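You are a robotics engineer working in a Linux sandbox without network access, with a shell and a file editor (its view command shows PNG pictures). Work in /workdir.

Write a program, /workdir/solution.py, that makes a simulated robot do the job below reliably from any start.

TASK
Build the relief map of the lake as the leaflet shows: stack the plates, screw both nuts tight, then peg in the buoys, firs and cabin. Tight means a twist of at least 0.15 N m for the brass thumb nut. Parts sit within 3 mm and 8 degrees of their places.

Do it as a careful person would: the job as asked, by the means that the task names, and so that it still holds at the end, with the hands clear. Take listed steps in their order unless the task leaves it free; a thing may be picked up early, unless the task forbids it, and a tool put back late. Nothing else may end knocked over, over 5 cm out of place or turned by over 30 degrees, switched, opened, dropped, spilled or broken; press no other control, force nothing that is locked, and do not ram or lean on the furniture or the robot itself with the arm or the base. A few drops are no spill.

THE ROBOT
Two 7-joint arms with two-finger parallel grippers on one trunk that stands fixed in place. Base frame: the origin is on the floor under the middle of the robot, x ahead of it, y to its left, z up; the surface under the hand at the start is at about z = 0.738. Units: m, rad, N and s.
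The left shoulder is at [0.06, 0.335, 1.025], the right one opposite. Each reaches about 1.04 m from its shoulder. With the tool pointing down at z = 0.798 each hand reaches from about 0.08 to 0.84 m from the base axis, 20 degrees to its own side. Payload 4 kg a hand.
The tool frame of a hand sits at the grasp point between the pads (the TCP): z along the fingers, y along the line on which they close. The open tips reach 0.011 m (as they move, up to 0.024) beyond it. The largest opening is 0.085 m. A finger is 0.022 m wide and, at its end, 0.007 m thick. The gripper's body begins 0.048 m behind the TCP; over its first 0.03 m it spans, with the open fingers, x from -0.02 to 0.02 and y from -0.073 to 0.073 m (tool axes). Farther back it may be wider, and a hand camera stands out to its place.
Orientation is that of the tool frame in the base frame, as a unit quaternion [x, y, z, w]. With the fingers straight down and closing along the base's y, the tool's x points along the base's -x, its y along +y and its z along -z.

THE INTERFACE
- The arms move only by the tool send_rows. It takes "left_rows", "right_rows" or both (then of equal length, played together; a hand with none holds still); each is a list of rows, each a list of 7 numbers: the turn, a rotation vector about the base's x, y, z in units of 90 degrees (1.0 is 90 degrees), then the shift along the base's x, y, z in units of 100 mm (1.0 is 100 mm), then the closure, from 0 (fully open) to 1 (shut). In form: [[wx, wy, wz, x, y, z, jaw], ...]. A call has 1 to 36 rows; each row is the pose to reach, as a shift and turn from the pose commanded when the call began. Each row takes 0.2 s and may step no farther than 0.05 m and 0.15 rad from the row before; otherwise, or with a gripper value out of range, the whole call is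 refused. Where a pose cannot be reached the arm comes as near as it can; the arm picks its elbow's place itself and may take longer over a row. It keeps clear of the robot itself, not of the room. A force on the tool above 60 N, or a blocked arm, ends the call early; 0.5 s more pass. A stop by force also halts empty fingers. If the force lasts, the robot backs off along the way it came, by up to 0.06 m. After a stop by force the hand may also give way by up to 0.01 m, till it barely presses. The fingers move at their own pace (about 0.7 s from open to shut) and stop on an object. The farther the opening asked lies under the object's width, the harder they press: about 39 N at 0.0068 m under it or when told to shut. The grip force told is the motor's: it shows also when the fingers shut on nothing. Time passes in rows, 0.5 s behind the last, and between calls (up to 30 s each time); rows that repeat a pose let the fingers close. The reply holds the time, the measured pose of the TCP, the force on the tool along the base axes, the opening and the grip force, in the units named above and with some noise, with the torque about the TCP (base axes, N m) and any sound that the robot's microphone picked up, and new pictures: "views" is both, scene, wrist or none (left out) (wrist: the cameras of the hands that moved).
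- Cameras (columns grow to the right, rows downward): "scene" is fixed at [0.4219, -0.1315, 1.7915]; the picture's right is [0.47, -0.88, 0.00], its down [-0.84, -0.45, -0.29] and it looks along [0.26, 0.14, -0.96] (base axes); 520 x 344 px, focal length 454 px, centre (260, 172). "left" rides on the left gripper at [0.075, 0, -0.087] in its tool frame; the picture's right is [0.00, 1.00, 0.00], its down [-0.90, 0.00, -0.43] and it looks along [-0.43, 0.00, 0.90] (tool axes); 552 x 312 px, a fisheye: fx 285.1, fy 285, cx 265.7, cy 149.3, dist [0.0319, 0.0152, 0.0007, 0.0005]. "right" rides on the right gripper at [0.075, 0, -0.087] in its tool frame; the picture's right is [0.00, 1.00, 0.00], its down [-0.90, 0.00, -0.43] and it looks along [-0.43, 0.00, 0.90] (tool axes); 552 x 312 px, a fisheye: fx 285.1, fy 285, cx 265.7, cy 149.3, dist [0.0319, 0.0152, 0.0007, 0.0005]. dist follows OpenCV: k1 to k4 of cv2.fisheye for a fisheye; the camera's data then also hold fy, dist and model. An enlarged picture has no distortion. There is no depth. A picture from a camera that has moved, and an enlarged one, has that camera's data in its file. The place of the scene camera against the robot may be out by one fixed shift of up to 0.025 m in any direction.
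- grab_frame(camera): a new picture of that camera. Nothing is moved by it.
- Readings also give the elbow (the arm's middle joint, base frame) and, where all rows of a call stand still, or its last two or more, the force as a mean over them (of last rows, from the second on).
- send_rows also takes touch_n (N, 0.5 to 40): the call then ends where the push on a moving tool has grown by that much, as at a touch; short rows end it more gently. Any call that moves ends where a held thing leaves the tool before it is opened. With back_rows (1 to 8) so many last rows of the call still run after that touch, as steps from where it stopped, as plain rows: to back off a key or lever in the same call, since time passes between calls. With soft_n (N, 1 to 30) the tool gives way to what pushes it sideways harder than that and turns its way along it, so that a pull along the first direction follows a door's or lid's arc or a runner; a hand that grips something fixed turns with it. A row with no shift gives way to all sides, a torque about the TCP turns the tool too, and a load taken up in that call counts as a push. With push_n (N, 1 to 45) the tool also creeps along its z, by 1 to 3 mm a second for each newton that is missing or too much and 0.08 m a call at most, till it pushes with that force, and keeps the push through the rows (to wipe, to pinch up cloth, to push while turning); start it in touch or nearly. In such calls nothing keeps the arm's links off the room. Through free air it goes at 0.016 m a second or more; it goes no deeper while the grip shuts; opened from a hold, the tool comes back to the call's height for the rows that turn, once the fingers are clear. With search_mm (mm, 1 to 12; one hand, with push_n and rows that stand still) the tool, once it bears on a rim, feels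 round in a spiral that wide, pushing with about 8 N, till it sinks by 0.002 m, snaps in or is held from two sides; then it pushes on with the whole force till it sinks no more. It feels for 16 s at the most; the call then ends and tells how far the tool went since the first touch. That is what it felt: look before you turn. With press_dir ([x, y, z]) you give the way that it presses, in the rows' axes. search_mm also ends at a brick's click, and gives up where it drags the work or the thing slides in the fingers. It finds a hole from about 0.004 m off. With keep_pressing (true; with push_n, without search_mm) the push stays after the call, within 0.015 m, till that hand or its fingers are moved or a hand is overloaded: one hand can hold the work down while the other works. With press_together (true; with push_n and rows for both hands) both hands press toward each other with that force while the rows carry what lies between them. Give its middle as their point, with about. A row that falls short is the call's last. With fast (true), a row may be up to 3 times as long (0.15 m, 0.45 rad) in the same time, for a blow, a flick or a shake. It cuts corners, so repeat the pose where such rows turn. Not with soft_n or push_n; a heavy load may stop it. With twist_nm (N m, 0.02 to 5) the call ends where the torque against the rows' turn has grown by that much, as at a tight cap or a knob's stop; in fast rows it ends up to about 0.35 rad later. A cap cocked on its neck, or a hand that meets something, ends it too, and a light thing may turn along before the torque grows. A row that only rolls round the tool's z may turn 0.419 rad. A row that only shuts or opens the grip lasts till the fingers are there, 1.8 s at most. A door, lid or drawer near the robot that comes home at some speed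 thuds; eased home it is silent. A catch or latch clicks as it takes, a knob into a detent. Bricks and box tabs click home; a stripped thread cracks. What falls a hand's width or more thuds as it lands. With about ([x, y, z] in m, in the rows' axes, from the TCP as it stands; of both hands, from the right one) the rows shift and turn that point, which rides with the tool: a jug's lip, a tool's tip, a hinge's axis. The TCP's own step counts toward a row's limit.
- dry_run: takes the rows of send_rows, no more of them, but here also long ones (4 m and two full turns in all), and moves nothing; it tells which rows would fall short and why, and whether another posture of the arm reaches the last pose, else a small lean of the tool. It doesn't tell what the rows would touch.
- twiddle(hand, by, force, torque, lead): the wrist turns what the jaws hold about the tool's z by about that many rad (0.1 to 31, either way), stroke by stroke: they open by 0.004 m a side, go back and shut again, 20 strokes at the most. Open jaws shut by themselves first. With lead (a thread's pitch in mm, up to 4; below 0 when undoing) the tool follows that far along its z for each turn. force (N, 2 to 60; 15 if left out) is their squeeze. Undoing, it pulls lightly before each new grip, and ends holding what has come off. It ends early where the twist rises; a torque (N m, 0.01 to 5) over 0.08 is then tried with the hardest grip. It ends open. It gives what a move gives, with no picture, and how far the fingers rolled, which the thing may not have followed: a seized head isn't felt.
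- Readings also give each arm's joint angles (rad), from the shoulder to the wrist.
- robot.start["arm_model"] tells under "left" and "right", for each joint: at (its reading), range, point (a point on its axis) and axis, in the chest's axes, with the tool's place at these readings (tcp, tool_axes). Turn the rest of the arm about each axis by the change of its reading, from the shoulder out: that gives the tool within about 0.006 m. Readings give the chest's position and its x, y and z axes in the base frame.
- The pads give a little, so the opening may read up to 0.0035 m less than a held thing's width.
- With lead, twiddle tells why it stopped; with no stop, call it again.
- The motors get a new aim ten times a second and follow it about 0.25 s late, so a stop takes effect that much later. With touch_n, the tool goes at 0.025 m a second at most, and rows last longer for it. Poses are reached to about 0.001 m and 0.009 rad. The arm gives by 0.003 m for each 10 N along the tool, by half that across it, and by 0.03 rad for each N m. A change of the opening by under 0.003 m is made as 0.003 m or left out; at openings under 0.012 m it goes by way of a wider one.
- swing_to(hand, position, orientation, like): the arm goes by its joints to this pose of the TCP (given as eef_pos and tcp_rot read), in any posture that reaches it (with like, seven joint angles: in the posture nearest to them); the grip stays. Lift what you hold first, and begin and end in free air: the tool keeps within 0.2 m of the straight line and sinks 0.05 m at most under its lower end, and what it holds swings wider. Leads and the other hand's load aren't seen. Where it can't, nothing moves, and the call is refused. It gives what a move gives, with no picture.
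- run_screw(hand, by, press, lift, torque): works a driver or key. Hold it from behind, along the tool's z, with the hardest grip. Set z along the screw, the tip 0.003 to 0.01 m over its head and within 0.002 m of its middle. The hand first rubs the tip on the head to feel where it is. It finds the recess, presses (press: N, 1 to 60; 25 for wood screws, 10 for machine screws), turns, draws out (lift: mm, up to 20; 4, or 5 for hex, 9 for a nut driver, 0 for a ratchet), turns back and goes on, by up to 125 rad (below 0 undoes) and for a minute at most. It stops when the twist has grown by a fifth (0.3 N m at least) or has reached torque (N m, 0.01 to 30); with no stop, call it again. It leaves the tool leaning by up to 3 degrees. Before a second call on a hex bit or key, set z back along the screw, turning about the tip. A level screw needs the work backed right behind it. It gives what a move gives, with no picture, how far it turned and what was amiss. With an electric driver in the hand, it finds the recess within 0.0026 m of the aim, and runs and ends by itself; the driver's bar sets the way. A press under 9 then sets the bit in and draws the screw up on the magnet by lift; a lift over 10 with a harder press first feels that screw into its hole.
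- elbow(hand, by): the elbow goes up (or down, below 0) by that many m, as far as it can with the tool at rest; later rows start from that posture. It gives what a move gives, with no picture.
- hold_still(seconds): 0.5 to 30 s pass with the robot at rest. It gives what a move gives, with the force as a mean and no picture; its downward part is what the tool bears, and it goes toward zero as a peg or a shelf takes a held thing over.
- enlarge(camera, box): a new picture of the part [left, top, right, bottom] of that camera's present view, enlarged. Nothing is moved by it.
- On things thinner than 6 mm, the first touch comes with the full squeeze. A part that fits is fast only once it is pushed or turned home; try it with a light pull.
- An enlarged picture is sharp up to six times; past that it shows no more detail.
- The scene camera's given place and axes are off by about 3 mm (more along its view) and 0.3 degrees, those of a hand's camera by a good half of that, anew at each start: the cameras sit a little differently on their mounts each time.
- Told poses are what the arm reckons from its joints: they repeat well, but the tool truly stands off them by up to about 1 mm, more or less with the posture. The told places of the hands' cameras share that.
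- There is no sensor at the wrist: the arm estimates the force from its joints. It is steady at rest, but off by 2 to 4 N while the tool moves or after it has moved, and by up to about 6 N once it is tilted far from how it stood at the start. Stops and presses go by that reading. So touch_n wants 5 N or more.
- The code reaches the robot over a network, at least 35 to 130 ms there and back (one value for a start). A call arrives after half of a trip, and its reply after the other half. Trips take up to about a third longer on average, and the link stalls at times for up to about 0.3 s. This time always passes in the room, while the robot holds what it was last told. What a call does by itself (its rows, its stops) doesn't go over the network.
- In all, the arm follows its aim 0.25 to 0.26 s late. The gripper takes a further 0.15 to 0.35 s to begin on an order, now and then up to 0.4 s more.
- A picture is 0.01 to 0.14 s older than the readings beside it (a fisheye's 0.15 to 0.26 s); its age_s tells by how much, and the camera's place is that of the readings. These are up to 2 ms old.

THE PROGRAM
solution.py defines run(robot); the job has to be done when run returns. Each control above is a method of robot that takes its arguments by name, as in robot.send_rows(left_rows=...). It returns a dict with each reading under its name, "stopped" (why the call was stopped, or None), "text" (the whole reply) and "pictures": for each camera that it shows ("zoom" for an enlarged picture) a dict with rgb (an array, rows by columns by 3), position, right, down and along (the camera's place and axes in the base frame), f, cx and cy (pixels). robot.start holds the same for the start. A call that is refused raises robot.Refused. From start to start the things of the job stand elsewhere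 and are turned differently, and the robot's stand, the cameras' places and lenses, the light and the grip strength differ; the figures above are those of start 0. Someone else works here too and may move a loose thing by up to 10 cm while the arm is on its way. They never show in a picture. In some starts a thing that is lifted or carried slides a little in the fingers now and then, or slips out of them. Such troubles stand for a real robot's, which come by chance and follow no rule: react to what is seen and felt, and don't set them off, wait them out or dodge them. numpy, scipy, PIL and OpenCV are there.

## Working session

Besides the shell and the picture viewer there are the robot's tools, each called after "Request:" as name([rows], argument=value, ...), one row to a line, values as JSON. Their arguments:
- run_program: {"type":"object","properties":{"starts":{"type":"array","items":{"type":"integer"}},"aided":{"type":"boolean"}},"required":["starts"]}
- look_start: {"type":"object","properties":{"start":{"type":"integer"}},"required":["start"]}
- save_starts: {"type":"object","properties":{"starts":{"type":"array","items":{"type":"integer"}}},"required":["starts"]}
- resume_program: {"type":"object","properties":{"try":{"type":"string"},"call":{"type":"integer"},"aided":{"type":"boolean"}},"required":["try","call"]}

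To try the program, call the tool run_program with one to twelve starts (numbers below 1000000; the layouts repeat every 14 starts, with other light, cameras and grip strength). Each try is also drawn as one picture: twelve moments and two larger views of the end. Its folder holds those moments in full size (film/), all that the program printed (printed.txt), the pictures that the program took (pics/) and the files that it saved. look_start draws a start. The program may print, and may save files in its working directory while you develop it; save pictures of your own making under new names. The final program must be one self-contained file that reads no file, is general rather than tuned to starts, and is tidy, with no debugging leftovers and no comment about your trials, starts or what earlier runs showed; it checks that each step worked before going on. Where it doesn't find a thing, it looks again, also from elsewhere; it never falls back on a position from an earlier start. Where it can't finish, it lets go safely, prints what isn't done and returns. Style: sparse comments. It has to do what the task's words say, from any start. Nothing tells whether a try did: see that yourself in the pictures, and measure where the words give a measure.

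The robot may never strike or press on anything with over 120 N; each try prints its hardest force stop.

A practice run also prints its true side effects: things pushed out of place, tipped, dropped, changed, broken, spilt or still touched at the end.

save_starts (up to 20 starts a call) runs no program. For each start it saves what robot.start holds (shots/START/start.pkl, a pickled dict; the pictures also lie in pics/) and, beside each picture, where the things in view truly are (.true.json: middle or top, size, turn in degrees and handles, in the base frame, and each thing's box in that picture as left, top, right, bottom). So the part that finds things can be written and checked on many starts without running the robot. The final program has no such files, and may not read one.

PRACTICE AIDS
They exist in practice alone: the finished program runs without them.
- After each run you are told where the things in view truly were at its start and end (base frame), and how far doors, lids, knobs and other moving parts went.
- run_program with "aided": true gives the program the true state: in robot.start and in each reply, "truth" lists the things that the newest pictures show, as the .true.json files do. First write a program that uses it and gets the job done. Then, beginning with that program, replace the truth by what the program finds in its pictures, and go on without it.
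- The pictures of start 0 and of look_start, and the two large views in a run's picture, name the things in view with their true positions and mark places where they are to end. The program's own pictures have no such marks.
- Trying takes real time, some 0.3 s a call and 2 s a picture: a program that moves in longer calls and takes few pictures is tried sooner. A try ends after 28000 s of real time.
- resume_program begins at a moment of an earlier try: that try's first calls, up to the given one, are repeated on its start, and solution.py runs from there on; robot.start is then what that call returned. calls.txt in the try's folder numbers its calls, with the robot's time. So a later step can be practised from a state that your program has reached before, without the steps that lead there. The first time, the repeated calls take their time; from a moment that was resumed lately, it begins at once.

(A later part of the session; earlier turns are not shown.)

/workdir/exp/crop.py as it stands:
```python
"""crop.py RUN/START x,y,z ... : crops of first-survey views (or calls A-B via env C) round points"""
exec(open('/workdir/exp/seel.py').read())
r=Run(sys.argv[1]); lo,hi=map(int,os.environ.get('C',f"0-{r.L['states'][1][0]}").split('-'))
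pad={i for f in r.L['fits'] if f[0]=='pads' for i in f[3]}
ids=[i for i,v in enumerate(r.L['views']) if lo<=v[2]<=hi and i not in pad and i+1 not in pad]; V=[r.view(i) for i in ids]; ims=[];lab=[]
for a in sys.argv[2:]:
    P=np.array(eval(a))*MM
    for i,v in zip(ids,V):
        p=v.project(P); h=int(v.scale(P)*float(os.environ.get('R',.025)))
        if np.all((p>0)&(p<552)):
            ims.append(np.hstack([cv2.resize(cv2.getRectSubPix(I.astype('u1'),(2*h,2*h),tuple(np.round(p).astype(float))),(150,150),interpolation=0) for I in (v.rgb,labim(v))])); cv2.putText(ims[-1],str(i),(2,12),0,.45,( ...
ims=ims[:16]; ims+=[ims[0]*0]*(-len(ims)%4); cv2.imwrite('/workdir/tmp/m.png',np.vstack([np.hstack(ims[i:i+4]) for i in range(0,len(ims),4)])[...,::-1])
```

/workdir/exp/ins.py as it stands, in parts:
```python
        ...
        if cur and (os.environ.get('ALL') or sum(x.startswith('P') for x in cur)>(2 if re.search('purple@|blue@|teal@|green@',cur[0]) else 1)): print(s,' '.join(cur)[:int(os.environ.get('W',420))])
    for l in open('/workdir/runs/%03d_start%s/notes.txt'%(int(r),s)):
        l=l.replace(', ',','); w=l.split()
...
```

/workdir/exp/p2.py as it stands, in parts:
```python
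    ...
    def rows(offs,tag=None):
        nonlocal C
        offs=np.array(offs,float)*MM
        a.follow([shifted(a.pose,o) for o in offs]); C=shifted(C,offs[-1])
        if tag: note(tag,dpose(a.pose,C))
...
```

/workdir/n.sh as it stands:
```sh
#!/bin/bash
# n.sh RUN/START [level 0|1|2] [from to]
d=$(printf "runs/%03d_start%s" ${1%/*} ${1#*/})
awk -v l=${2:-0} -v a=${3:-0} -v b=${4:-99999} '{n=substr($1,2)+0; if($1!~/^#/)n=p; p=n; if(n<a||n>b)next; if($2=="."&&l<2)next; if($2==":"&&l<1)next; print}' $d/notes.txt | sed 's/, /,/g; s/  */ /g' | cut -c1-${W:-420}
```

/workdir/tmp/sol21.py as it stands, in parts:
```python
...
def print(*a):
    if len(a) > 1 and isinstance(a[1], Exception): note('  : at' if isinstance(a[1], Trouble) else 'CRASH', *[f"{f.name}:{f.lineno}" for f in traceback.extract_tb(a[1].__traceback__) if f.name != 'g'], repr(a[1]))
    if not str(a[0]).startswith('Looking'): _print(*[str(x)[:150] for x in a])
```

View /workdir/tmp/m.png

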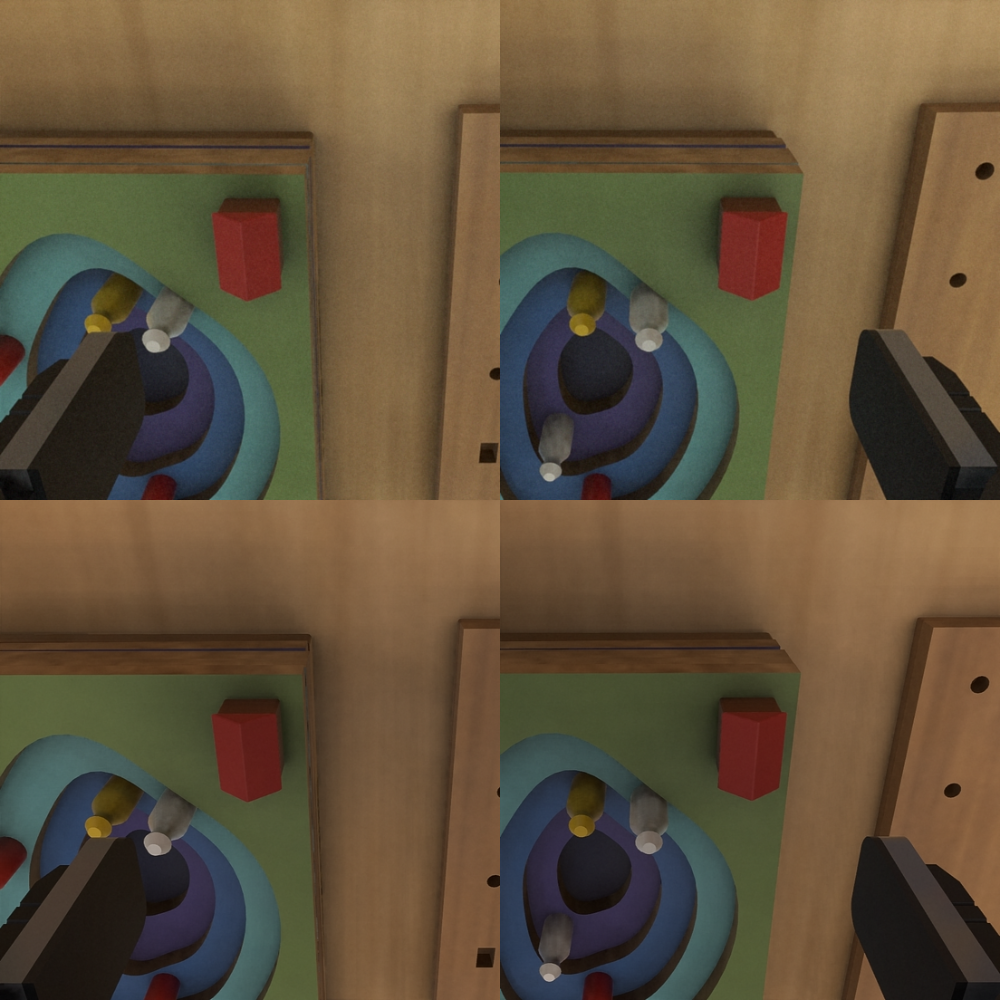

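```bash
cd /workdir && W=230 ./n.sh 26/59 2 305 335; echo ...; W=230 ./n.sh 26/59 2 480 496; grep -m3 -n "twiddle" runs/026_start59/calls.txt; cat exp/dev*.py | head -150
```

```text
#305 . l rows28 {'twist_nm': 0.35} t 694.7 [698.3,126.0,818.6] F [-0.5,-2.7,0.5] T [-0.01,-0.4,0.14] w 20.5 26.7 
#306 . l rows2 t 696.1 [698.1,126.7,818.4] F [-3.0,-0.9,0.2] T [0.11,-0.57,0.08] w 29.5 0.1 
#307 . l rows31 t 703.0 [698.3,127.0,818.8] F [-0.1,-0.9,1.5] T [-0.04,-0.07,0.02] w 29.5 0.1 
#308 . l rows6 t 704.8 [698.1,126.7,848.9] F [-1.5,-0.6,-0.1] T [0.0,-0.21,-0.1] w 29.5 0.0 
#309 . l rows18 t 709.1 [689.1,98.1,868.3] F [-1.6,0.0,1.0] T [0.04,-0.15,-0.05] w 85.3 0.1 
#311 . l rows8 t 711.5 [708.0,155.6,869.1] F [-1.2,-1.7,1.5] T [0.26,-0.31,0.0] w 85.3 0.0 
#312 : fit 193 fit_board green [116,117] q1.00 d[-0.3,0.1,0.5] r[0.0,-0.0,-0.1]
#312 : fit 194 refine_seated nut [116,117] q0.99 d[0.0,-0.2,0.2] r[-0.0,-0.0,-0.4]
#313 . l rows7 t 714.2 [698.0,126.7,859.5] F [-0.3,0.2,1.6] T [-0.06,-0.03,0.13] w 28.8 0.0 
#314 . l rows14 {'touch_n': 12} t 717.7 [697.8,126.3,819.6] F [-0.8,0.1,2.7] T [-0.12,-0.05,0.19] w 28.5 0.0 
#315 . l rows2 t 719.1 [697.9,126.4,819.8] F [-0.8,0.2,3.1] T [-0.11,-0.07,0.18] w 20.8 26.6 
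#316 . l rows6 {'twist_nm': 0.25} t 720.9 [698.0,126.5,819.7] F [-0.8,-1.5,1.4] T [0.12,0.07,-0.06] w 20.8 26.4 
#317 . l rows2 t 722.4 [698.0,126.4,819.8] F [-0.8,-1.7,1.4] T [0.11,0.07,-0.05] w 28.8 0.1 
#318 . l rows9 t 724.8 [698.1,126.6,819.3] F [-2.3,-1.4,1.5] T [0.2,-0.31,-0.11] w 28.8 0.1 
#319 . l rows8 t 727.0 [698.3,127.1,820.2] F [-1.6,0.5,2.4] T [0.02,-0.24,-0.13] w 28.8 0.1 
#320 . l twiddle {'by': 0.5,'torque': 0.152} t 732.6 [698.2,126.6,820.2] F [-1.0,0.2,0.4] T [-0.07,-0.04,-0.02] w 31.5 0.0 
#320 . TEXT {'left_mean force': [-1.02,0.26,0.29],'right_mean force': [1.13,0.9,1.58],'fingers rolled': 0.506,'strokes': 1}
#320 roll 0.5000 0.1520 = False 0s
#321 . l rows8 t 734.8 [698.2,126.3,819.5] F [-1.7,0.2,1.8] T [-0.01,-0.09,-0.15] w 28.8 0.1 
#322 . l rows2 t 736.4 [698.3,126.6,819.5] F [-1.9,0.0,1.9] T [-0.03,-0.16,-0.14] w 20.8 26.3 
#323 . l rows6 {'twist_nm': 0.25} t 738.2 [698.2,126.7,819.5] F [-1.9,0.3,-0.3] T [-0.09,-0.37,-0.01] w 20.8 26.7 
#324 . l rows2 t 739.7 [698.2,126.7,819.5] F [-2.0,0.3,-0.4] T [-0.08,-0.39,-0.02] w 29.3 0.0 
#325 . l rows9 t 742.1 [698.1,127.0,818.9] F [-0.2,-0.7,2.2] T [-0.02,-0.15,-0.02] w 29.3 0.0 
#326 . l rows8 t 744.3 [698.4,126.4,819.3] F [-2.3,-0.6,1.2] T [-0.19,-0.32,-0.05] w 29.3 0.1 
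#327 . l twiddle {'by': 0.5,'torque': 0.152} t 749.9 [698.3,126.4,819.3] F [-1.2,-0.3,2.1] T [0.02,-0.05,-0.04] w 31.5 0.0 
#327 . TEXT {'left_mean force': [-1.19,-0.22,2.13],'right_mean force': [1.13,0.85,1.6],'fingers rolled': 0.506,'strokes': 1}
#327 roll 0.5000 0.1520 = False 0s
#328 . l rows8 t 752.1 [698.5,127.0,820.1] F [-2.3,0.5,2.0] T [-0.14,-0.33,-0.07] w 28.5 0.1 
#329 . l rows2 t 753.5 [698.3,126.7,820.1] F [-3.0,-0.2,2.2] T [-0.18,-0.31,-0.09] w 20.8 26.6 
#330 . l rows6 {'twist_nm': 0.25} t 755.4 [698.4,126.6,820.1] F [-2.7,-1.6,1.1] T [0.14,-0.42,-0.11] w 20.8 27.1 
#331 . l rows2 t 756.8 [698.4,126.6,820.2] F [-2.7,-1.0,1.0] T [0.14,-0.43,-0.13] w 28.8 0.0 
#332 . l rows9 t 759.2 [698.1,126.8,820.0] F [-1.4,-0.3,1.2] T [0.03,-0.25,0.04] w 28.8 0.1 
#333 . l rows8 t 761.4 [698.1,127.0,819.6] F [-1.3,-1.0,2.6] T [0.03,-0.25,0.06] w 28.8 0.0 
#334 . l twiddle {'by': 0.5,'torque': 0.152} t 767.3 [698.1,126.9,819.6] F [-1.0,-0.6,0.9] T [0.15,-0.18,-0.08] w 31.5 0.1 
#334 . TEXT {'left_mean force': [-0.99,-0.69,0.93],'right_mean force': [1.2,0.81,1.72],'fingers rolled': 0.506,'strokes': 1}
#334 roll 0.5000 0.1520 = False 0s
#335 . l rows8 t 769.5 [698.2,126.8,819.7] F [-0.1,0.7,0.4] T [-0.18,-0.09,-0.11] w 28.5 0.1 
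...
#480 . l rows8 t 1209.7 [698.5,126.8,819.3] F [-1.7,-0.7,0.4] T [0.02,-0.27,-0.05] w 29.5 0.1 
#481 . l twiddle {'by': 0.5,'torque': 0.152} t 1215.9 [698.3,127.5,819.5] F [-1.1,-0.6,1.2] T [-0.04,-0.06,0.01] w 32.5 0.0 
#481 . TEXT {'left_mean force': [-0.9,-1.21,1.09],'right_mean force': [1.01,-0.59,1.48],'fingers rolled': 0.506,'strokes': 1}
#481 roll 0.5000 0.1520 = False 0s
#482 . l rows8 t 1218.1 [698.0,126.4,819.8] F [-1.0,-0.4,1.0] T [0.01,-0.22,-0.01] w 29.5 0.0 
#483 . l rows2 t 1219.5 [698.1,126.7,820.0] F [-0.7,0.4,1.1] T [-0.04,-0.19,0.04] w 20.8 26.9 
#484 . l rows6 {'twist_nm': 0.25} t 1221.8 [697.9,126.7,820.0] F [-2.9,-0.1,1.6] T [0.0,-0.37,0.02] w 20.8 26.6 
#485 . l rows2 t 1223.3 [697.9,126.7,820.0] F [-2.8,-0.2,1.5] T [0.0,-0.35,-0.08] w 29.5 0.0 
#486 . l rows9 t 1225.7 [698.2,126.2,819.9] F [-2.2,-1.1,0.6] T [0.14,-0.19,-0.05] w 29.5 0.0 
#487 . l rows8 t 1227.9 [698.4,126.9,819.7] F [-0.6,0.4,1.4] T [-0.13,-0.08,-0.08] w 29.5 0.1 
#488 . l twiddle {'by': 0.5,'torque': 0.152} t 1234.3 [698.4,126.6,819.7] F [-1.1,0.4,0.2] T [-0.15,-0.16,0.03] w 31.5 0.0 
#488 . TEXT {'left_mean force': [-1.11,0.31,0.24],'right_mean force': [1.11,-0.64,1.38],'fingers rolled': 0.506,'strokes': 1}
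#488 roll 0.5000 0.1520 = False 0s
#489 . l rows8 t 1236.6 [698.3,126.7,819.8] F [-2.4,-1.4,1.1] T [-0.04,-0.51,-0.07] w 28.5 0.1 
#490 . l rows6 t 1238.4 [698.0,126.7,850.2] F [-1.5,0.1,-0.1] T [-0.06,-0.37,-0.24] w 28.5 0.1 
#491 . l rows7 t 1240.5 [688.5,98.7,869.8] F [-2.0,-1.2,0.6] T [0.18,-0.2,0.0] w 85.3 0.0 
#493 . l rows8 t 1242.9 [707.5,155.2,869.2] F [-2.2,-1.2,0.7] T [0.19,-0.33,-0.1] w 85.3 0.0 
#494 : fit 195 fit_board green [118,119] q1.00 d[-0.7,0.1,-0.0] r[0.0,-0.0,-0.2]
#494 : fit 196 refine_seated nut [118,119] q0.99 d[0.1,0.2,0.1] r[-0.0,-0.0,-0.2]
#494 TROUBLE the nut is not tight
#494 : at run:1947 screw:1902 Trouble('the nut is not tight')
#494 RECOVER
#495 . l rows2 t 1244.5 [707.5,155.2,869.1] F [-2.2,-1.3,0.7] T [0.2,-0.33,-0.1] w 85.3 0.1 
#496 . r rows2 t 1245.5 [470.4,-459.8,1029.9] F [1.2,-0.7,1.3] T [0.12,0.23,0.01] w 85.3 0.1 
#496 : state 10
320:320 732.6 s twiddle
327:327 749.9 s twiddle
334:334 767.3 s twiddle
import pickle, time, traceback, sys
np.set_printoptions(suppress=True, linewidth=220)
LOG = {'views': [], 'fits': [], 'n': 0, 'calls': 0, 'txt': [], 'states': []}
def note(*a):
    LOG['txt'].append(f"#{LOG['calls']} " + ' '.join(str(x) for x in a))
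def mm(v): return np.round(np.array(v) / MM, 1).tolist()
def dpose(A, B): return f"d{mm(A[:3,3]-B[:3,3])} r{np.round(rotvec(A[:3,:3]@B[:3,:3].T)/DEG,1).tolist()}"
CAP = 3300
class Cap(BaseException): pass
_call = Arm.call
def call(self, control, **k):
    LOG['calls'] += 1
    r = _call(self, control, **k)
    LOG.setdefault('t0', r.get('time') or 0)
    if (r.get('time') or 0) > LOG['t0'] + CAP: raise Cap('time cap')
    h = self.side
    if control == 'enlarge':
        r['pictures']['zoom']['n'] = LOG['n']; LOG['n'] += 1
    else:
        rows = k.get(h + '_rows')
        note('  .', h[0], control if not rows else f'rows{len(rows)}', {a: b for a, b in k.items() if isinstance(b, (int, float))} or '', 't', r.get('time'),
             mm(self.pose[:3, 3]), 'F', r.get(h + '_wrist_force'), 'T', r.get(h + '_ft_torque'), 'w', round(self.opening / MM, 1), r.get(h + '_grasp_force'), r['stopped'] or '')
        dj = self.joints - self.postures(self.pose[None])[0]
        if abs(dj).max() > .9 or control == 'swing_to': note('  . JOINTS', self.joints.round(1).tolist(), dj.round(1).tolist())
        snd = {a: b for a, b in r.items() if 'sound' in a or 'heard' in a or 'thud' in str(b)[:200]}
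        if snd: note('SOUND', str(snd)[:150])
        if control == 'twiddle' or r['stopped'] or 'push_n' in k: note('  . TEXT', r['text'][:r['text'].find('time:')][:500], {a: b for a, b in r.items() if a not in self.robot.start})
    return r
Arm.call = call
_init = View.__init__
def init(self, picture, *a):
    _init(self, picture, *a)
    self.id = len(LOG['views'])
    LOG['views'].append(({k: v for k, v in picture.items() if k != 'rgb'}, a, LOG['calls']))
View.__init__ = init
_fit = fit
def fit(shape, guess, views, *a, **k):
    T, q = _fit(shape, guess, views, *a, **k)
    name = next((n for n, s in SHAPES.items() if s is shape), 'pads')
    by = sys._getframe(1).f_code.co_name
    if by != 'explain':
        note('  : fit', len(LOG['fits']), by, name, [v.id for v in views], f'q{q:.2f}', dpose(T, guess))
        LOG['fits'].append((name, guess, T, [v.id for v in views], a, k))
    return T, q
fit = fit
def desc(x):
    if isinstance(x, Thing): return f"{x.kind}@{np.round(x.pose[:3,3]/MM).astype(int).tolist()}" + ('' if x.upright else f'tilt{tilt_of(x.pose)/DEG:.0f}')
    if isinstance(x, Plan):
        G = x.target.in_world()[x.choice or 0] @ inverse(x.grip.hold)
        o = lambda T: f"h{heading_of(T)/DEG:.0f} l{np.arctan2(T[2,0],-T[2,2])/DEG:.0f}"
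        return f"[{x.arm.side} c{x.cost:.1f} g{x.grip.cost:.1f} w{x.grip.width/MM:.0f} {o(x.source)} -> {x.target.board.kind if x.target.board else 'table'} {np.round(G[:2,3]/MM).astype(int).tolist()} {o(G)}]"
    if isinstance(x, (list, tuple)): return '(' + ','.join(desc(y) for y in x) + ')'
    if isinstance(x, float): return f'{x:.4f}'
    return str(x) if isinstance(x, (str, bool, int, np.bool_)) else ''
def trace(cls, name, before=False, state=False):
    if not hasattr(cls, name): return
    f = getattr(cls, name)
    def g(self, *a, **k):
        if before: note(name.upper(), *map(desc, a))
        t = time.process_time()
        r = f(self, *a, **k)
        if not before: note(' ' + name, *map(desc, a), '=', desc(r), f'{time.process_time()-t:.0f}s')
        if state:
            note('  : state', len(LOG['states']))
            LOG['states'].append((LOG['calls'], __import__('zlib').compress(pickle.dumps(dict(
                w={k: v for k, v in vars(self.world).items() if k not in ('boards', 'loose', 'fitted')},
                boards={k: v.pose for k, v in self.world.boards.items()}, loose=[(p.kind, p.pose) for p in self.world.loose],
                fitted={k: (p.kind, p.pose) for k, p in self.world.fitted.items()}, tight=self.tight, wound=self.wound,
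                arms=[{k: getattr(a, k) for k in ('told_mount', 'mount', 'balance', 'aim', 'jaw')} | {'lens': {k: v for k, v in a.lens.items() if k != 'rgb'}} for a in self.arms])))))
        if name == 'survey': note(' world', round(self.world.table, 4), *map(desc, list(self.world.boards.values()) + self.world.loose))
        return r
    setattr(cls, name, g)
for n in ('stack', 'clear_away', 'screw', 'peg', 'take', 'recover'): trace(Job, n, before=True, state=n != 'take')
trace(Job, 'survey', state=True)
for n in ('plan',): trace(Job, n)
trace(Arm, 'press'); trace(Arm, 'roll'); trace(Job, 'haul', before=True); trace(World, 'refine_part')
_tinit = Trouble.__init__
def tinit(self, *a): _tinit(self, *a); note('TROUBLE', *a)
Trouble.__init__ = tinit
def restore(job, blob):
    S = pickle.loads(__import__('zlib').decompress(blob)); w = job.world; vars(w).update(S['w'])
    w.boards = {k: Thing(k, T) for k, T in S['boards'].items()}; w.loose = [Thing(*p) for p in S['loose']]; w.fitted = {k: Thing(*p) for k, p in S['fitted'].items()}
    job.tight = S['tight']; job.wound = S.get('wound', Counter())
    for a, d in zip(job.arms, S['arms']): vars(a).update(d); a.lens['rgb'] = np.zeros((312, 552, 3)); job.calibrated.add(a)
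def logged(f):
    def run(robot):
        try: f(robot)
        except (Exception, Cap): print(traceback.format_exc()[-150:]); note(*[f"{f.name}:{f.lineno}" for f in traceback.extract_tb(sys.exc_info()[2])], repr(sys.exc_info()[1]))
        finally:
            pickle.dump(LOG, open('log.pkl', 'wb')); open('notes.txt', 'w').write('\n'.join(LOG['txt']) + '\n')
    return run
if 'run' in globals(): run = logged(run)
_print = print
def print(*a):
    if len(a) > 1 and isinstance(a[1], Exception): note('  : at' if isinstance(a[1], Trouble) else 'CRASH', *[f"{f.name}:{f.lineno}" for f in traceback.extract_tb(a[1].__traceback__) if f.name != 'g'], repr(a[1]))
    if not str(a[0]).startswith('Looking'): _print(*[str(x)[:150] for x in a])
```

```bash
cd /workdir && cat > exp/nut.py <<'E'
"""nut.py RUN : proofs per start"""
import sys,glob,re
for d in sorted(glob.glob('/workdir/runs/%03d_start*'%int(sys.argv[1]))):
    out=[];strokes=0;sq=0;last=''
    for l in open(d+'/notes.txt'):
        w=l.split()
        if len(w)<2: continue
        if w[1]=='SCREW': out.append('\n   '+w[0]+' '+w[2]+' ')
        if "'twist_nm': 0.35" in l:
            m=re.search(r'rows(\d+).* w ([\d.]+) ([\d.]+) ?(.*)',l); sq=m[3]; out.append('x' if m[4] else '-'); rows=m[1]
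        if "'twist_nm': 0.25" in l:
            m=re.search(r'rows(\d+).* w ([\d.]+) ([\d.]+) ?(.*)',l); out.append("'" if m[4] else '')
        if ' twiddle ' in l: last=re.search(r' w [\d.]+ [\d.]+ ?(.*)',l)[1]; tq=re.search(r"'torque': ([\d.]+)",l)[1]; hand=w[2]
        if 'fingers rolled' in l: fr=float(re.search(r"rolled': (-?[\d.]+)",l)[1])
        if w[1]=='roll': out.append((f'T{fr:.2f}' if 'True' in l else (f'({fr:.2f}{"" if not last else " "+last[:25]})' if abs(fr-.5)>.02 or last else '.')).replace('0.','.'))
        if w[1]=='TROUBLE' and out: out.append(' !'+' '.join(w[3:6]))
        if w[1]=='PEG': break
    print(d[-7:],'grip',sq,'tq',tq[:5],''.join(out))
E
python3 exp/nut.py 26; C=700-840 R=0.07 python3 exp/crop.py 26/60 0.773,0.312,0.80 2>&1 | tail -2
```

```text
start51 grip 23.7 tq 0.152 
   #251 (-85,-55) ------x-----......T.04..T.04.T.04T.04.T.04.'T.02.T.04'T.04T.02
   #488 (85,55) ----x-x----x------.....T.04T.02.T.04T.04.T.04'T.04'...T.04.T.14'T.04T.04
start54 grip 26.9 tq 0.152 
   #260 (-85,-55) ---------xx--.....'.T.04..'T.10'.T.04'T.04'T.02
   #451 (85,55) --------x-x--xx-.....T.04.T.00T.04T.04
start55 grip 39.1 tq 0.214 
   #307 (-85,-55) ------------.....T.19'..'.'.T.04'T.00........T.02'...'. !nut is not
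   #594 (-85,-55) '..T.00T.04..'..'.T.02T.04'T.04
   #689 (85,55) - !right hand did--------------......T.30T.26'.'T.30'T.30'T.26
start56 grip 23.4 tq 0.152 
   #229 (-85,-55) ------------......T.30'T.30'.T.30....'....T.30...'T.28T.23. !nut is not
   #516 (-85,-55) ..T.30..T.28T.28T.28
   #583 (85,55) -------x-------x.....'..'.T.19T.19'T.35
start57 grip 29.7 tq 0.164 
   #204 (-85,-55) ------------.....T.28T.33T.28
   #368 (85,55) ------------x--.......T.30'T.19.....T.00T.02T.00
start59 grip 27.2 tq 0.152 
   #229 (-85,-55) ------------....T.30...T.02T.00'.T.00'...T.00T.00...T.00T.04... !nut is not
   #516 (-85,-55) T.00.T.00....T.00.T.02....T.02.'.T.00.T.02T.04.... !nut is not
   #724 (-85,-55) 'T.04'T.04T.02
   #756 (85,55) -x--x-x-x--------.......T.30T.04T.02
start60 grip 29.0 tq 0.159 
   #248 (-85,-55) ----------x-.....T.19'T.19T.02
   #393 (85,55) --------------......T.19T.19T.33
start61 grip 43.1 tq 0.239 
   #274 (-85,-55) ------------.'.'...T.28T.00'.T.02.T.02.'T.00'T.02T.00
   #469 (85,55) -x-----------x-........T.28'T.02'T.28
start62 grip 39.4 tq 0.216 
   #186 (-85,-55) - !left hand did-----------....T.19'T.28T.02
   #328 (85,55) --------------......T.19'T.04.'T.02.'T.02T.00'T.04
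start63 grip 38.5 tq 0.213 
   #226 (-85,-55) ----------x--...'.T.17.T.00'T.28'...'...'.'.T.00.T.00T.02...T.02'. !nut is not
   #518 (-85,-55) ...T.00'T.02.'.'.'.'T.00.'.'...T.00'.T.00T.00.T.00'...T.00 !nut is not
   #726 (-85,-55) T.02'T.02T.04
   #758 (85,55) --x---x----xx------xx-.'......T.02T.02T.04
```

View /workdir/tmp/m.png

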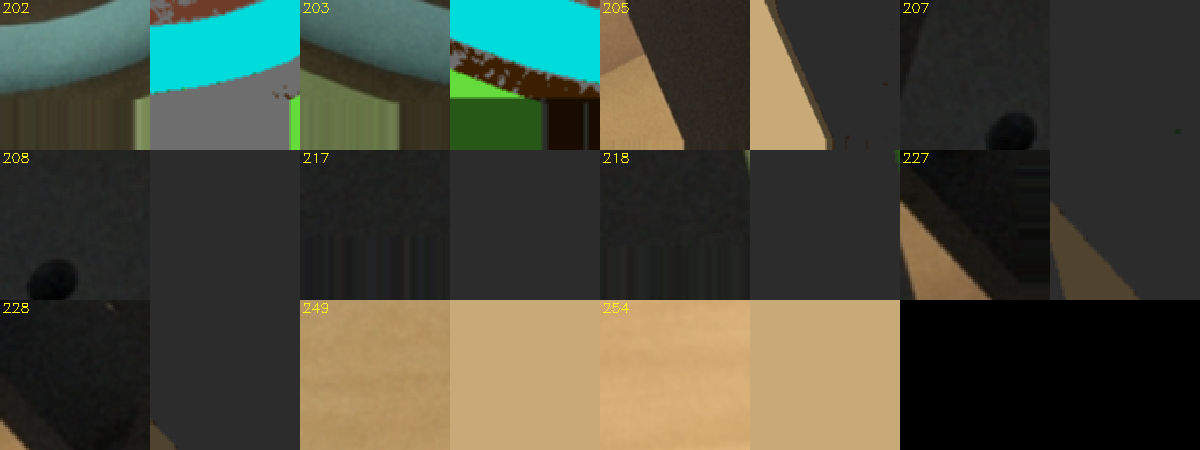

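```bash
cd /workdir && cat exp/crop.py; C=600-840 R=30 python3 exp/crop.py 26/60 773,312,800 2>&1 | tail -2
```

```text
"""crop.py RUN/START x,y,z ... : crops of first-survey views (or calls A-B via env C) round points"""
exec(open('/workdir/exp/seel.py').read())
r=Run(sys.argv[1]); lo,hi=map(int,os.environ.get('C',f"0-{r.L['states'][1][0]}").split('-'))
pad={i for f in r.L['fits'] if f[0]=='pads' for i in f[3]}
ids=[i for i,v in enumerate(r.L['views']) if lo<=v[2]<=hi and i not in pad and i+1 not in pad]; V=[r.view(i) for i in ids]; ims=[];lab=[]
for a in sys.argv[2:]:
    P=np.array(eval(a))*MM
    for i,v in zip(ids,V):
        p=v.project(P); h=int(v.scale(P)*float(os.environ.get('R',.025)))
        if np.all((p>0)&(p<552)):
            ims.append(np.hstack([cv2.resize(cv2.getRectSubPix(I.astype('u1'),(2*h,2*h),tuple(np.round(p).astype(float))),(150,150),interpolation=0) for I in (v.rgb,labim(v))])); cv2.putText(ims[-1],str(i),(2,12),0,.45,(255,255,0))
ims=ims[:16]; ims+=[ims[0]*0]*(-len(ims)%4); cv2.imwrite('/workdir/tmp/m.png',np.vstack([np.hstack(ims[i:i+4]) for i in range(0,len(ims),4)])[...,::-1])
cv2.error: OpenCV(4.12.0) /io/opencv/modules/core/src/alloc.cpp:73: error: (-4:Insufficient memory) Failed to allocate 78429028032 bytes in function 'OutOfMemoryError'
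```

View /workdir/tmp/m.png

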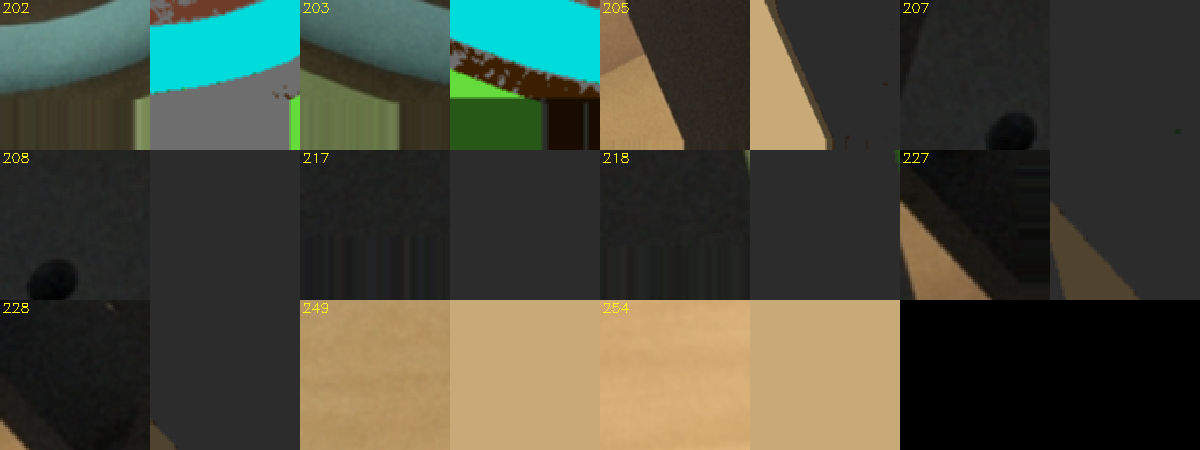

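```bash
cd /workdir && C=790-840 R=0.03 python3 exp/crop.py 26/60 773,312,800 2>&1 | tail -2
```

```text
(no output)
```

View /workdir/tmp/m.png

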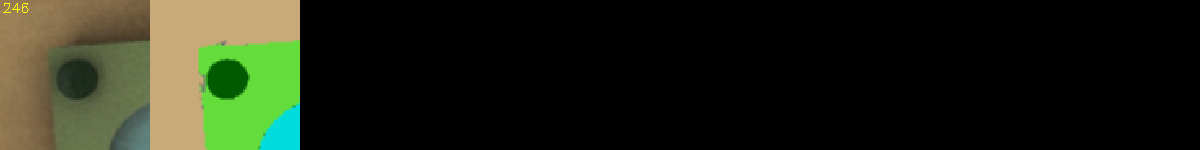

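```bash
cd /workdir && ls runs | grep -E "^0(16|20|22|23|24)"; grep -hE "twiddle|fingers rolled" runs/020_start*/notes.txt | sed -E "s/\[[^]]*\]//g; s/'(left|right)_mean force'://g; s/  */ /g" | cut -c1-230 | head -70
```

```text
016_start0
020_start36
022_start47
023_start47
024_start47
#630 . l twiddle {'by': 3, 'torque': 0.1, 'force': 60} t 1260.8 F T w 31.6 0.1 the twist at the wrist rose to the torque asked for
#630 . TEXT {'fingers rolled': 0.0, 'strokes': 2}
#632 TRUTH twiddle {'by': 3, 'torque': 0.1, 'force': 60} the twist at the wrist rose to the torque asked for (52.0, 0.799)
#633 . l twiddle {'by': 3, 'torque': 0.15, 'force': 60} t 1275.3 F T w 31.6 0.0 the twist at the wrist rose to the torque asked for
#633 . TEXT {'fingers rolled': 0.017, 'strokes': 2}
#635 TRUTH twiddle {'by': 3, 'torque': 0.15, 'force': 60} the twist at the wrist rose to the torque asked for (52.0, 0.799)
#636 . l twiddle {'by': 3, 'torque': 0.2, 'force': 60} t 1288.8 F T w 30.8 0.1 
#636 . TEXT {'fingers rolled': 3.002, 'strokes': 2}
#639 TRUTH twiddle {'by': 3, 'torque': 0.2, 'force': 60} None (51.0, 0.799)
#640 . l twiddle {'by': 3, 'torque': 0.3, 'force': 60} t 1305.9 F T w 32.1 0.1 
#640 . TEXT {'fingers rolled': 3.002, 'strokes': 2}
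#643 TRUTH twiddle {'by': 3, 'torque': 0.3, 'force': 60} None (51.0, 0.799)
#644 . l twiddle {'by': 3, 'torque': 0.5, 'force': 60} t 1323.1 F T w 32.1 0.1 
#644 . TEXT {'fingers rolled': 3.002, 'strokes': 2}
#647 TRUTH twiddle {'by': 3, 'torque': 0.5, 'force': 60} None (50.0, 0.799)
```

```bash
cd /workdir && for s in 51 56 63; do echo == $s; awk '/ t [0-9]/{match($0,/ t [0-9.]+/); t=substr($0,RSTART+3,RLENGTH-3); if($0~/twiddle/){printf "%s%.1f ", ($0~/torque asked/?"T":"f"), t-p}; p=t}' runs/026_start$s/notes.txt; echo; done; ls exp; cat build.py
```

```text
== 51
f5.5 f5.5 f5.5 f5.5 f5.8 f6.1 T11.4 f13.3 f13.0 T11.4 f12.6 T12.0 T11.3 f6.1 T11.3 f13.0 T11.2 f6.1 T11.3 T11.6 T11.3 f5.8 f5.8 f6.1 f5.5 f5.5 T11.7 T11.5 f13.4 T11.8 T11.8 f13.7 T11.5 T12.0 f6.1 f13.5 f6.4 T11.8 f14.0 T11.5 T11.5 T11.3 
== 56
f5.8 f5.5 f5.5 f5.5 f5.5 f5.5 T12.6 T12.6 f6.1 T12.8 f6.1 f6.1 f5.5 f5.5 f12.6 f5.6 f6.1 f5.8 T13.2 f13.7 f5.6 f5.5 T13.0 T12.0 f6.1 f6.7 f6.1 T12.9 f12.9 f13.5 T13.0 T13.9 T13.0 f5.5 f5.5 f5.5 f5.5 f5.5 f5.5 f5.4 f6.1 T12.0 T12.3 T13.6 
== 63
f5.5 f5.5 f5.6 f5.5 T12.3 f5.6 T12.0 T12.9 f6.1 f13.8 f6.3 f12.9 f13.2 f6.4 f5.8 f6.1 T11.0 f5.5 T11.4 T11.6 f6.1 f12.6 f6.4 T11.5 f13.5 f6.4 f5.6 f12.9 T11.7 T11.5 f13.0 f6.3 f13.3 f6.2 T11.5 f6.1 f13.2 f6.2 f13.2 f14.1 T11.7 f13.8 T11.4 T11.4 f13.0 T11.1 f6.1 f6.6 f13.0 T11.4 T12.3 T11.8 T12.0 f6.5 f5.8 f5.8 f6.7 f6.1 f6.2 f12.6 T12.2 T11.8 T12.0 
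cal.py
col.py
crop.py
dbg.py
dev.py
dry.py
e1.py
e2.py
e3.py
ed.py
geo.py
geo2.py
hand.py
ins.py
lab.py
leaf.py
lib0.py
mont.py
nut.py
p1.py
p2.py
p3.py
prof.py
r1.py
r2.py
r3.py
r4.py
r5.py
r6.py
see.py
seel.py
sv.py
tw.py
twl.py
tz.py
vw.py
"""python3 build.py final | dev [extra.py] | resume RUN/START STATE [extra.py defining go(job)]"""
import sys,os,pickle,base64
parts=[open(f'src/{n}').read() for n in sorted(os.listdir('src')) if n.endswith('.py')]
if sys.argv[1]!='final': parts.append(open('exp/dev.py').read())
if sys.argv[1]=='dev': parts+=[open(p).read() for p in sys.argv[2:]]
if sys.argv[1]=='resume':
    r,s=sys.argv[2].split('/'); c,blob=pickle.load(open('runs/%03d_start%s/log.pkl'%(int(r),s),'rb'))['states'][int(sys.argv[3])]
    print('try %03d_start%s'%(int(r),s),'call',c)
    parts.append(open(sys.argv[4]).read() if len(sys.argv)>4 else 'def go(job): job.run()')
    parts.append(f'''@logged
def run(robot):
    st=robot.hold_still(seconds=.5); st['pictures']={{h:robot.grab_frame(camera=h)['pictures'][h] for h in ('left','right')}}
    robot.start.update(st); LOG['calls']={c}+3
    job=Job(robot); restore(job,__import__('base64').b64decode({base64.b64encode(blob)!r})); go(job)''')
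open('solution.py','w').write('\n\n\n'.join(p.strip('\n') for p in parts)+'\n')
compile(open('solution.py').read(),'solution.py','exec')
```

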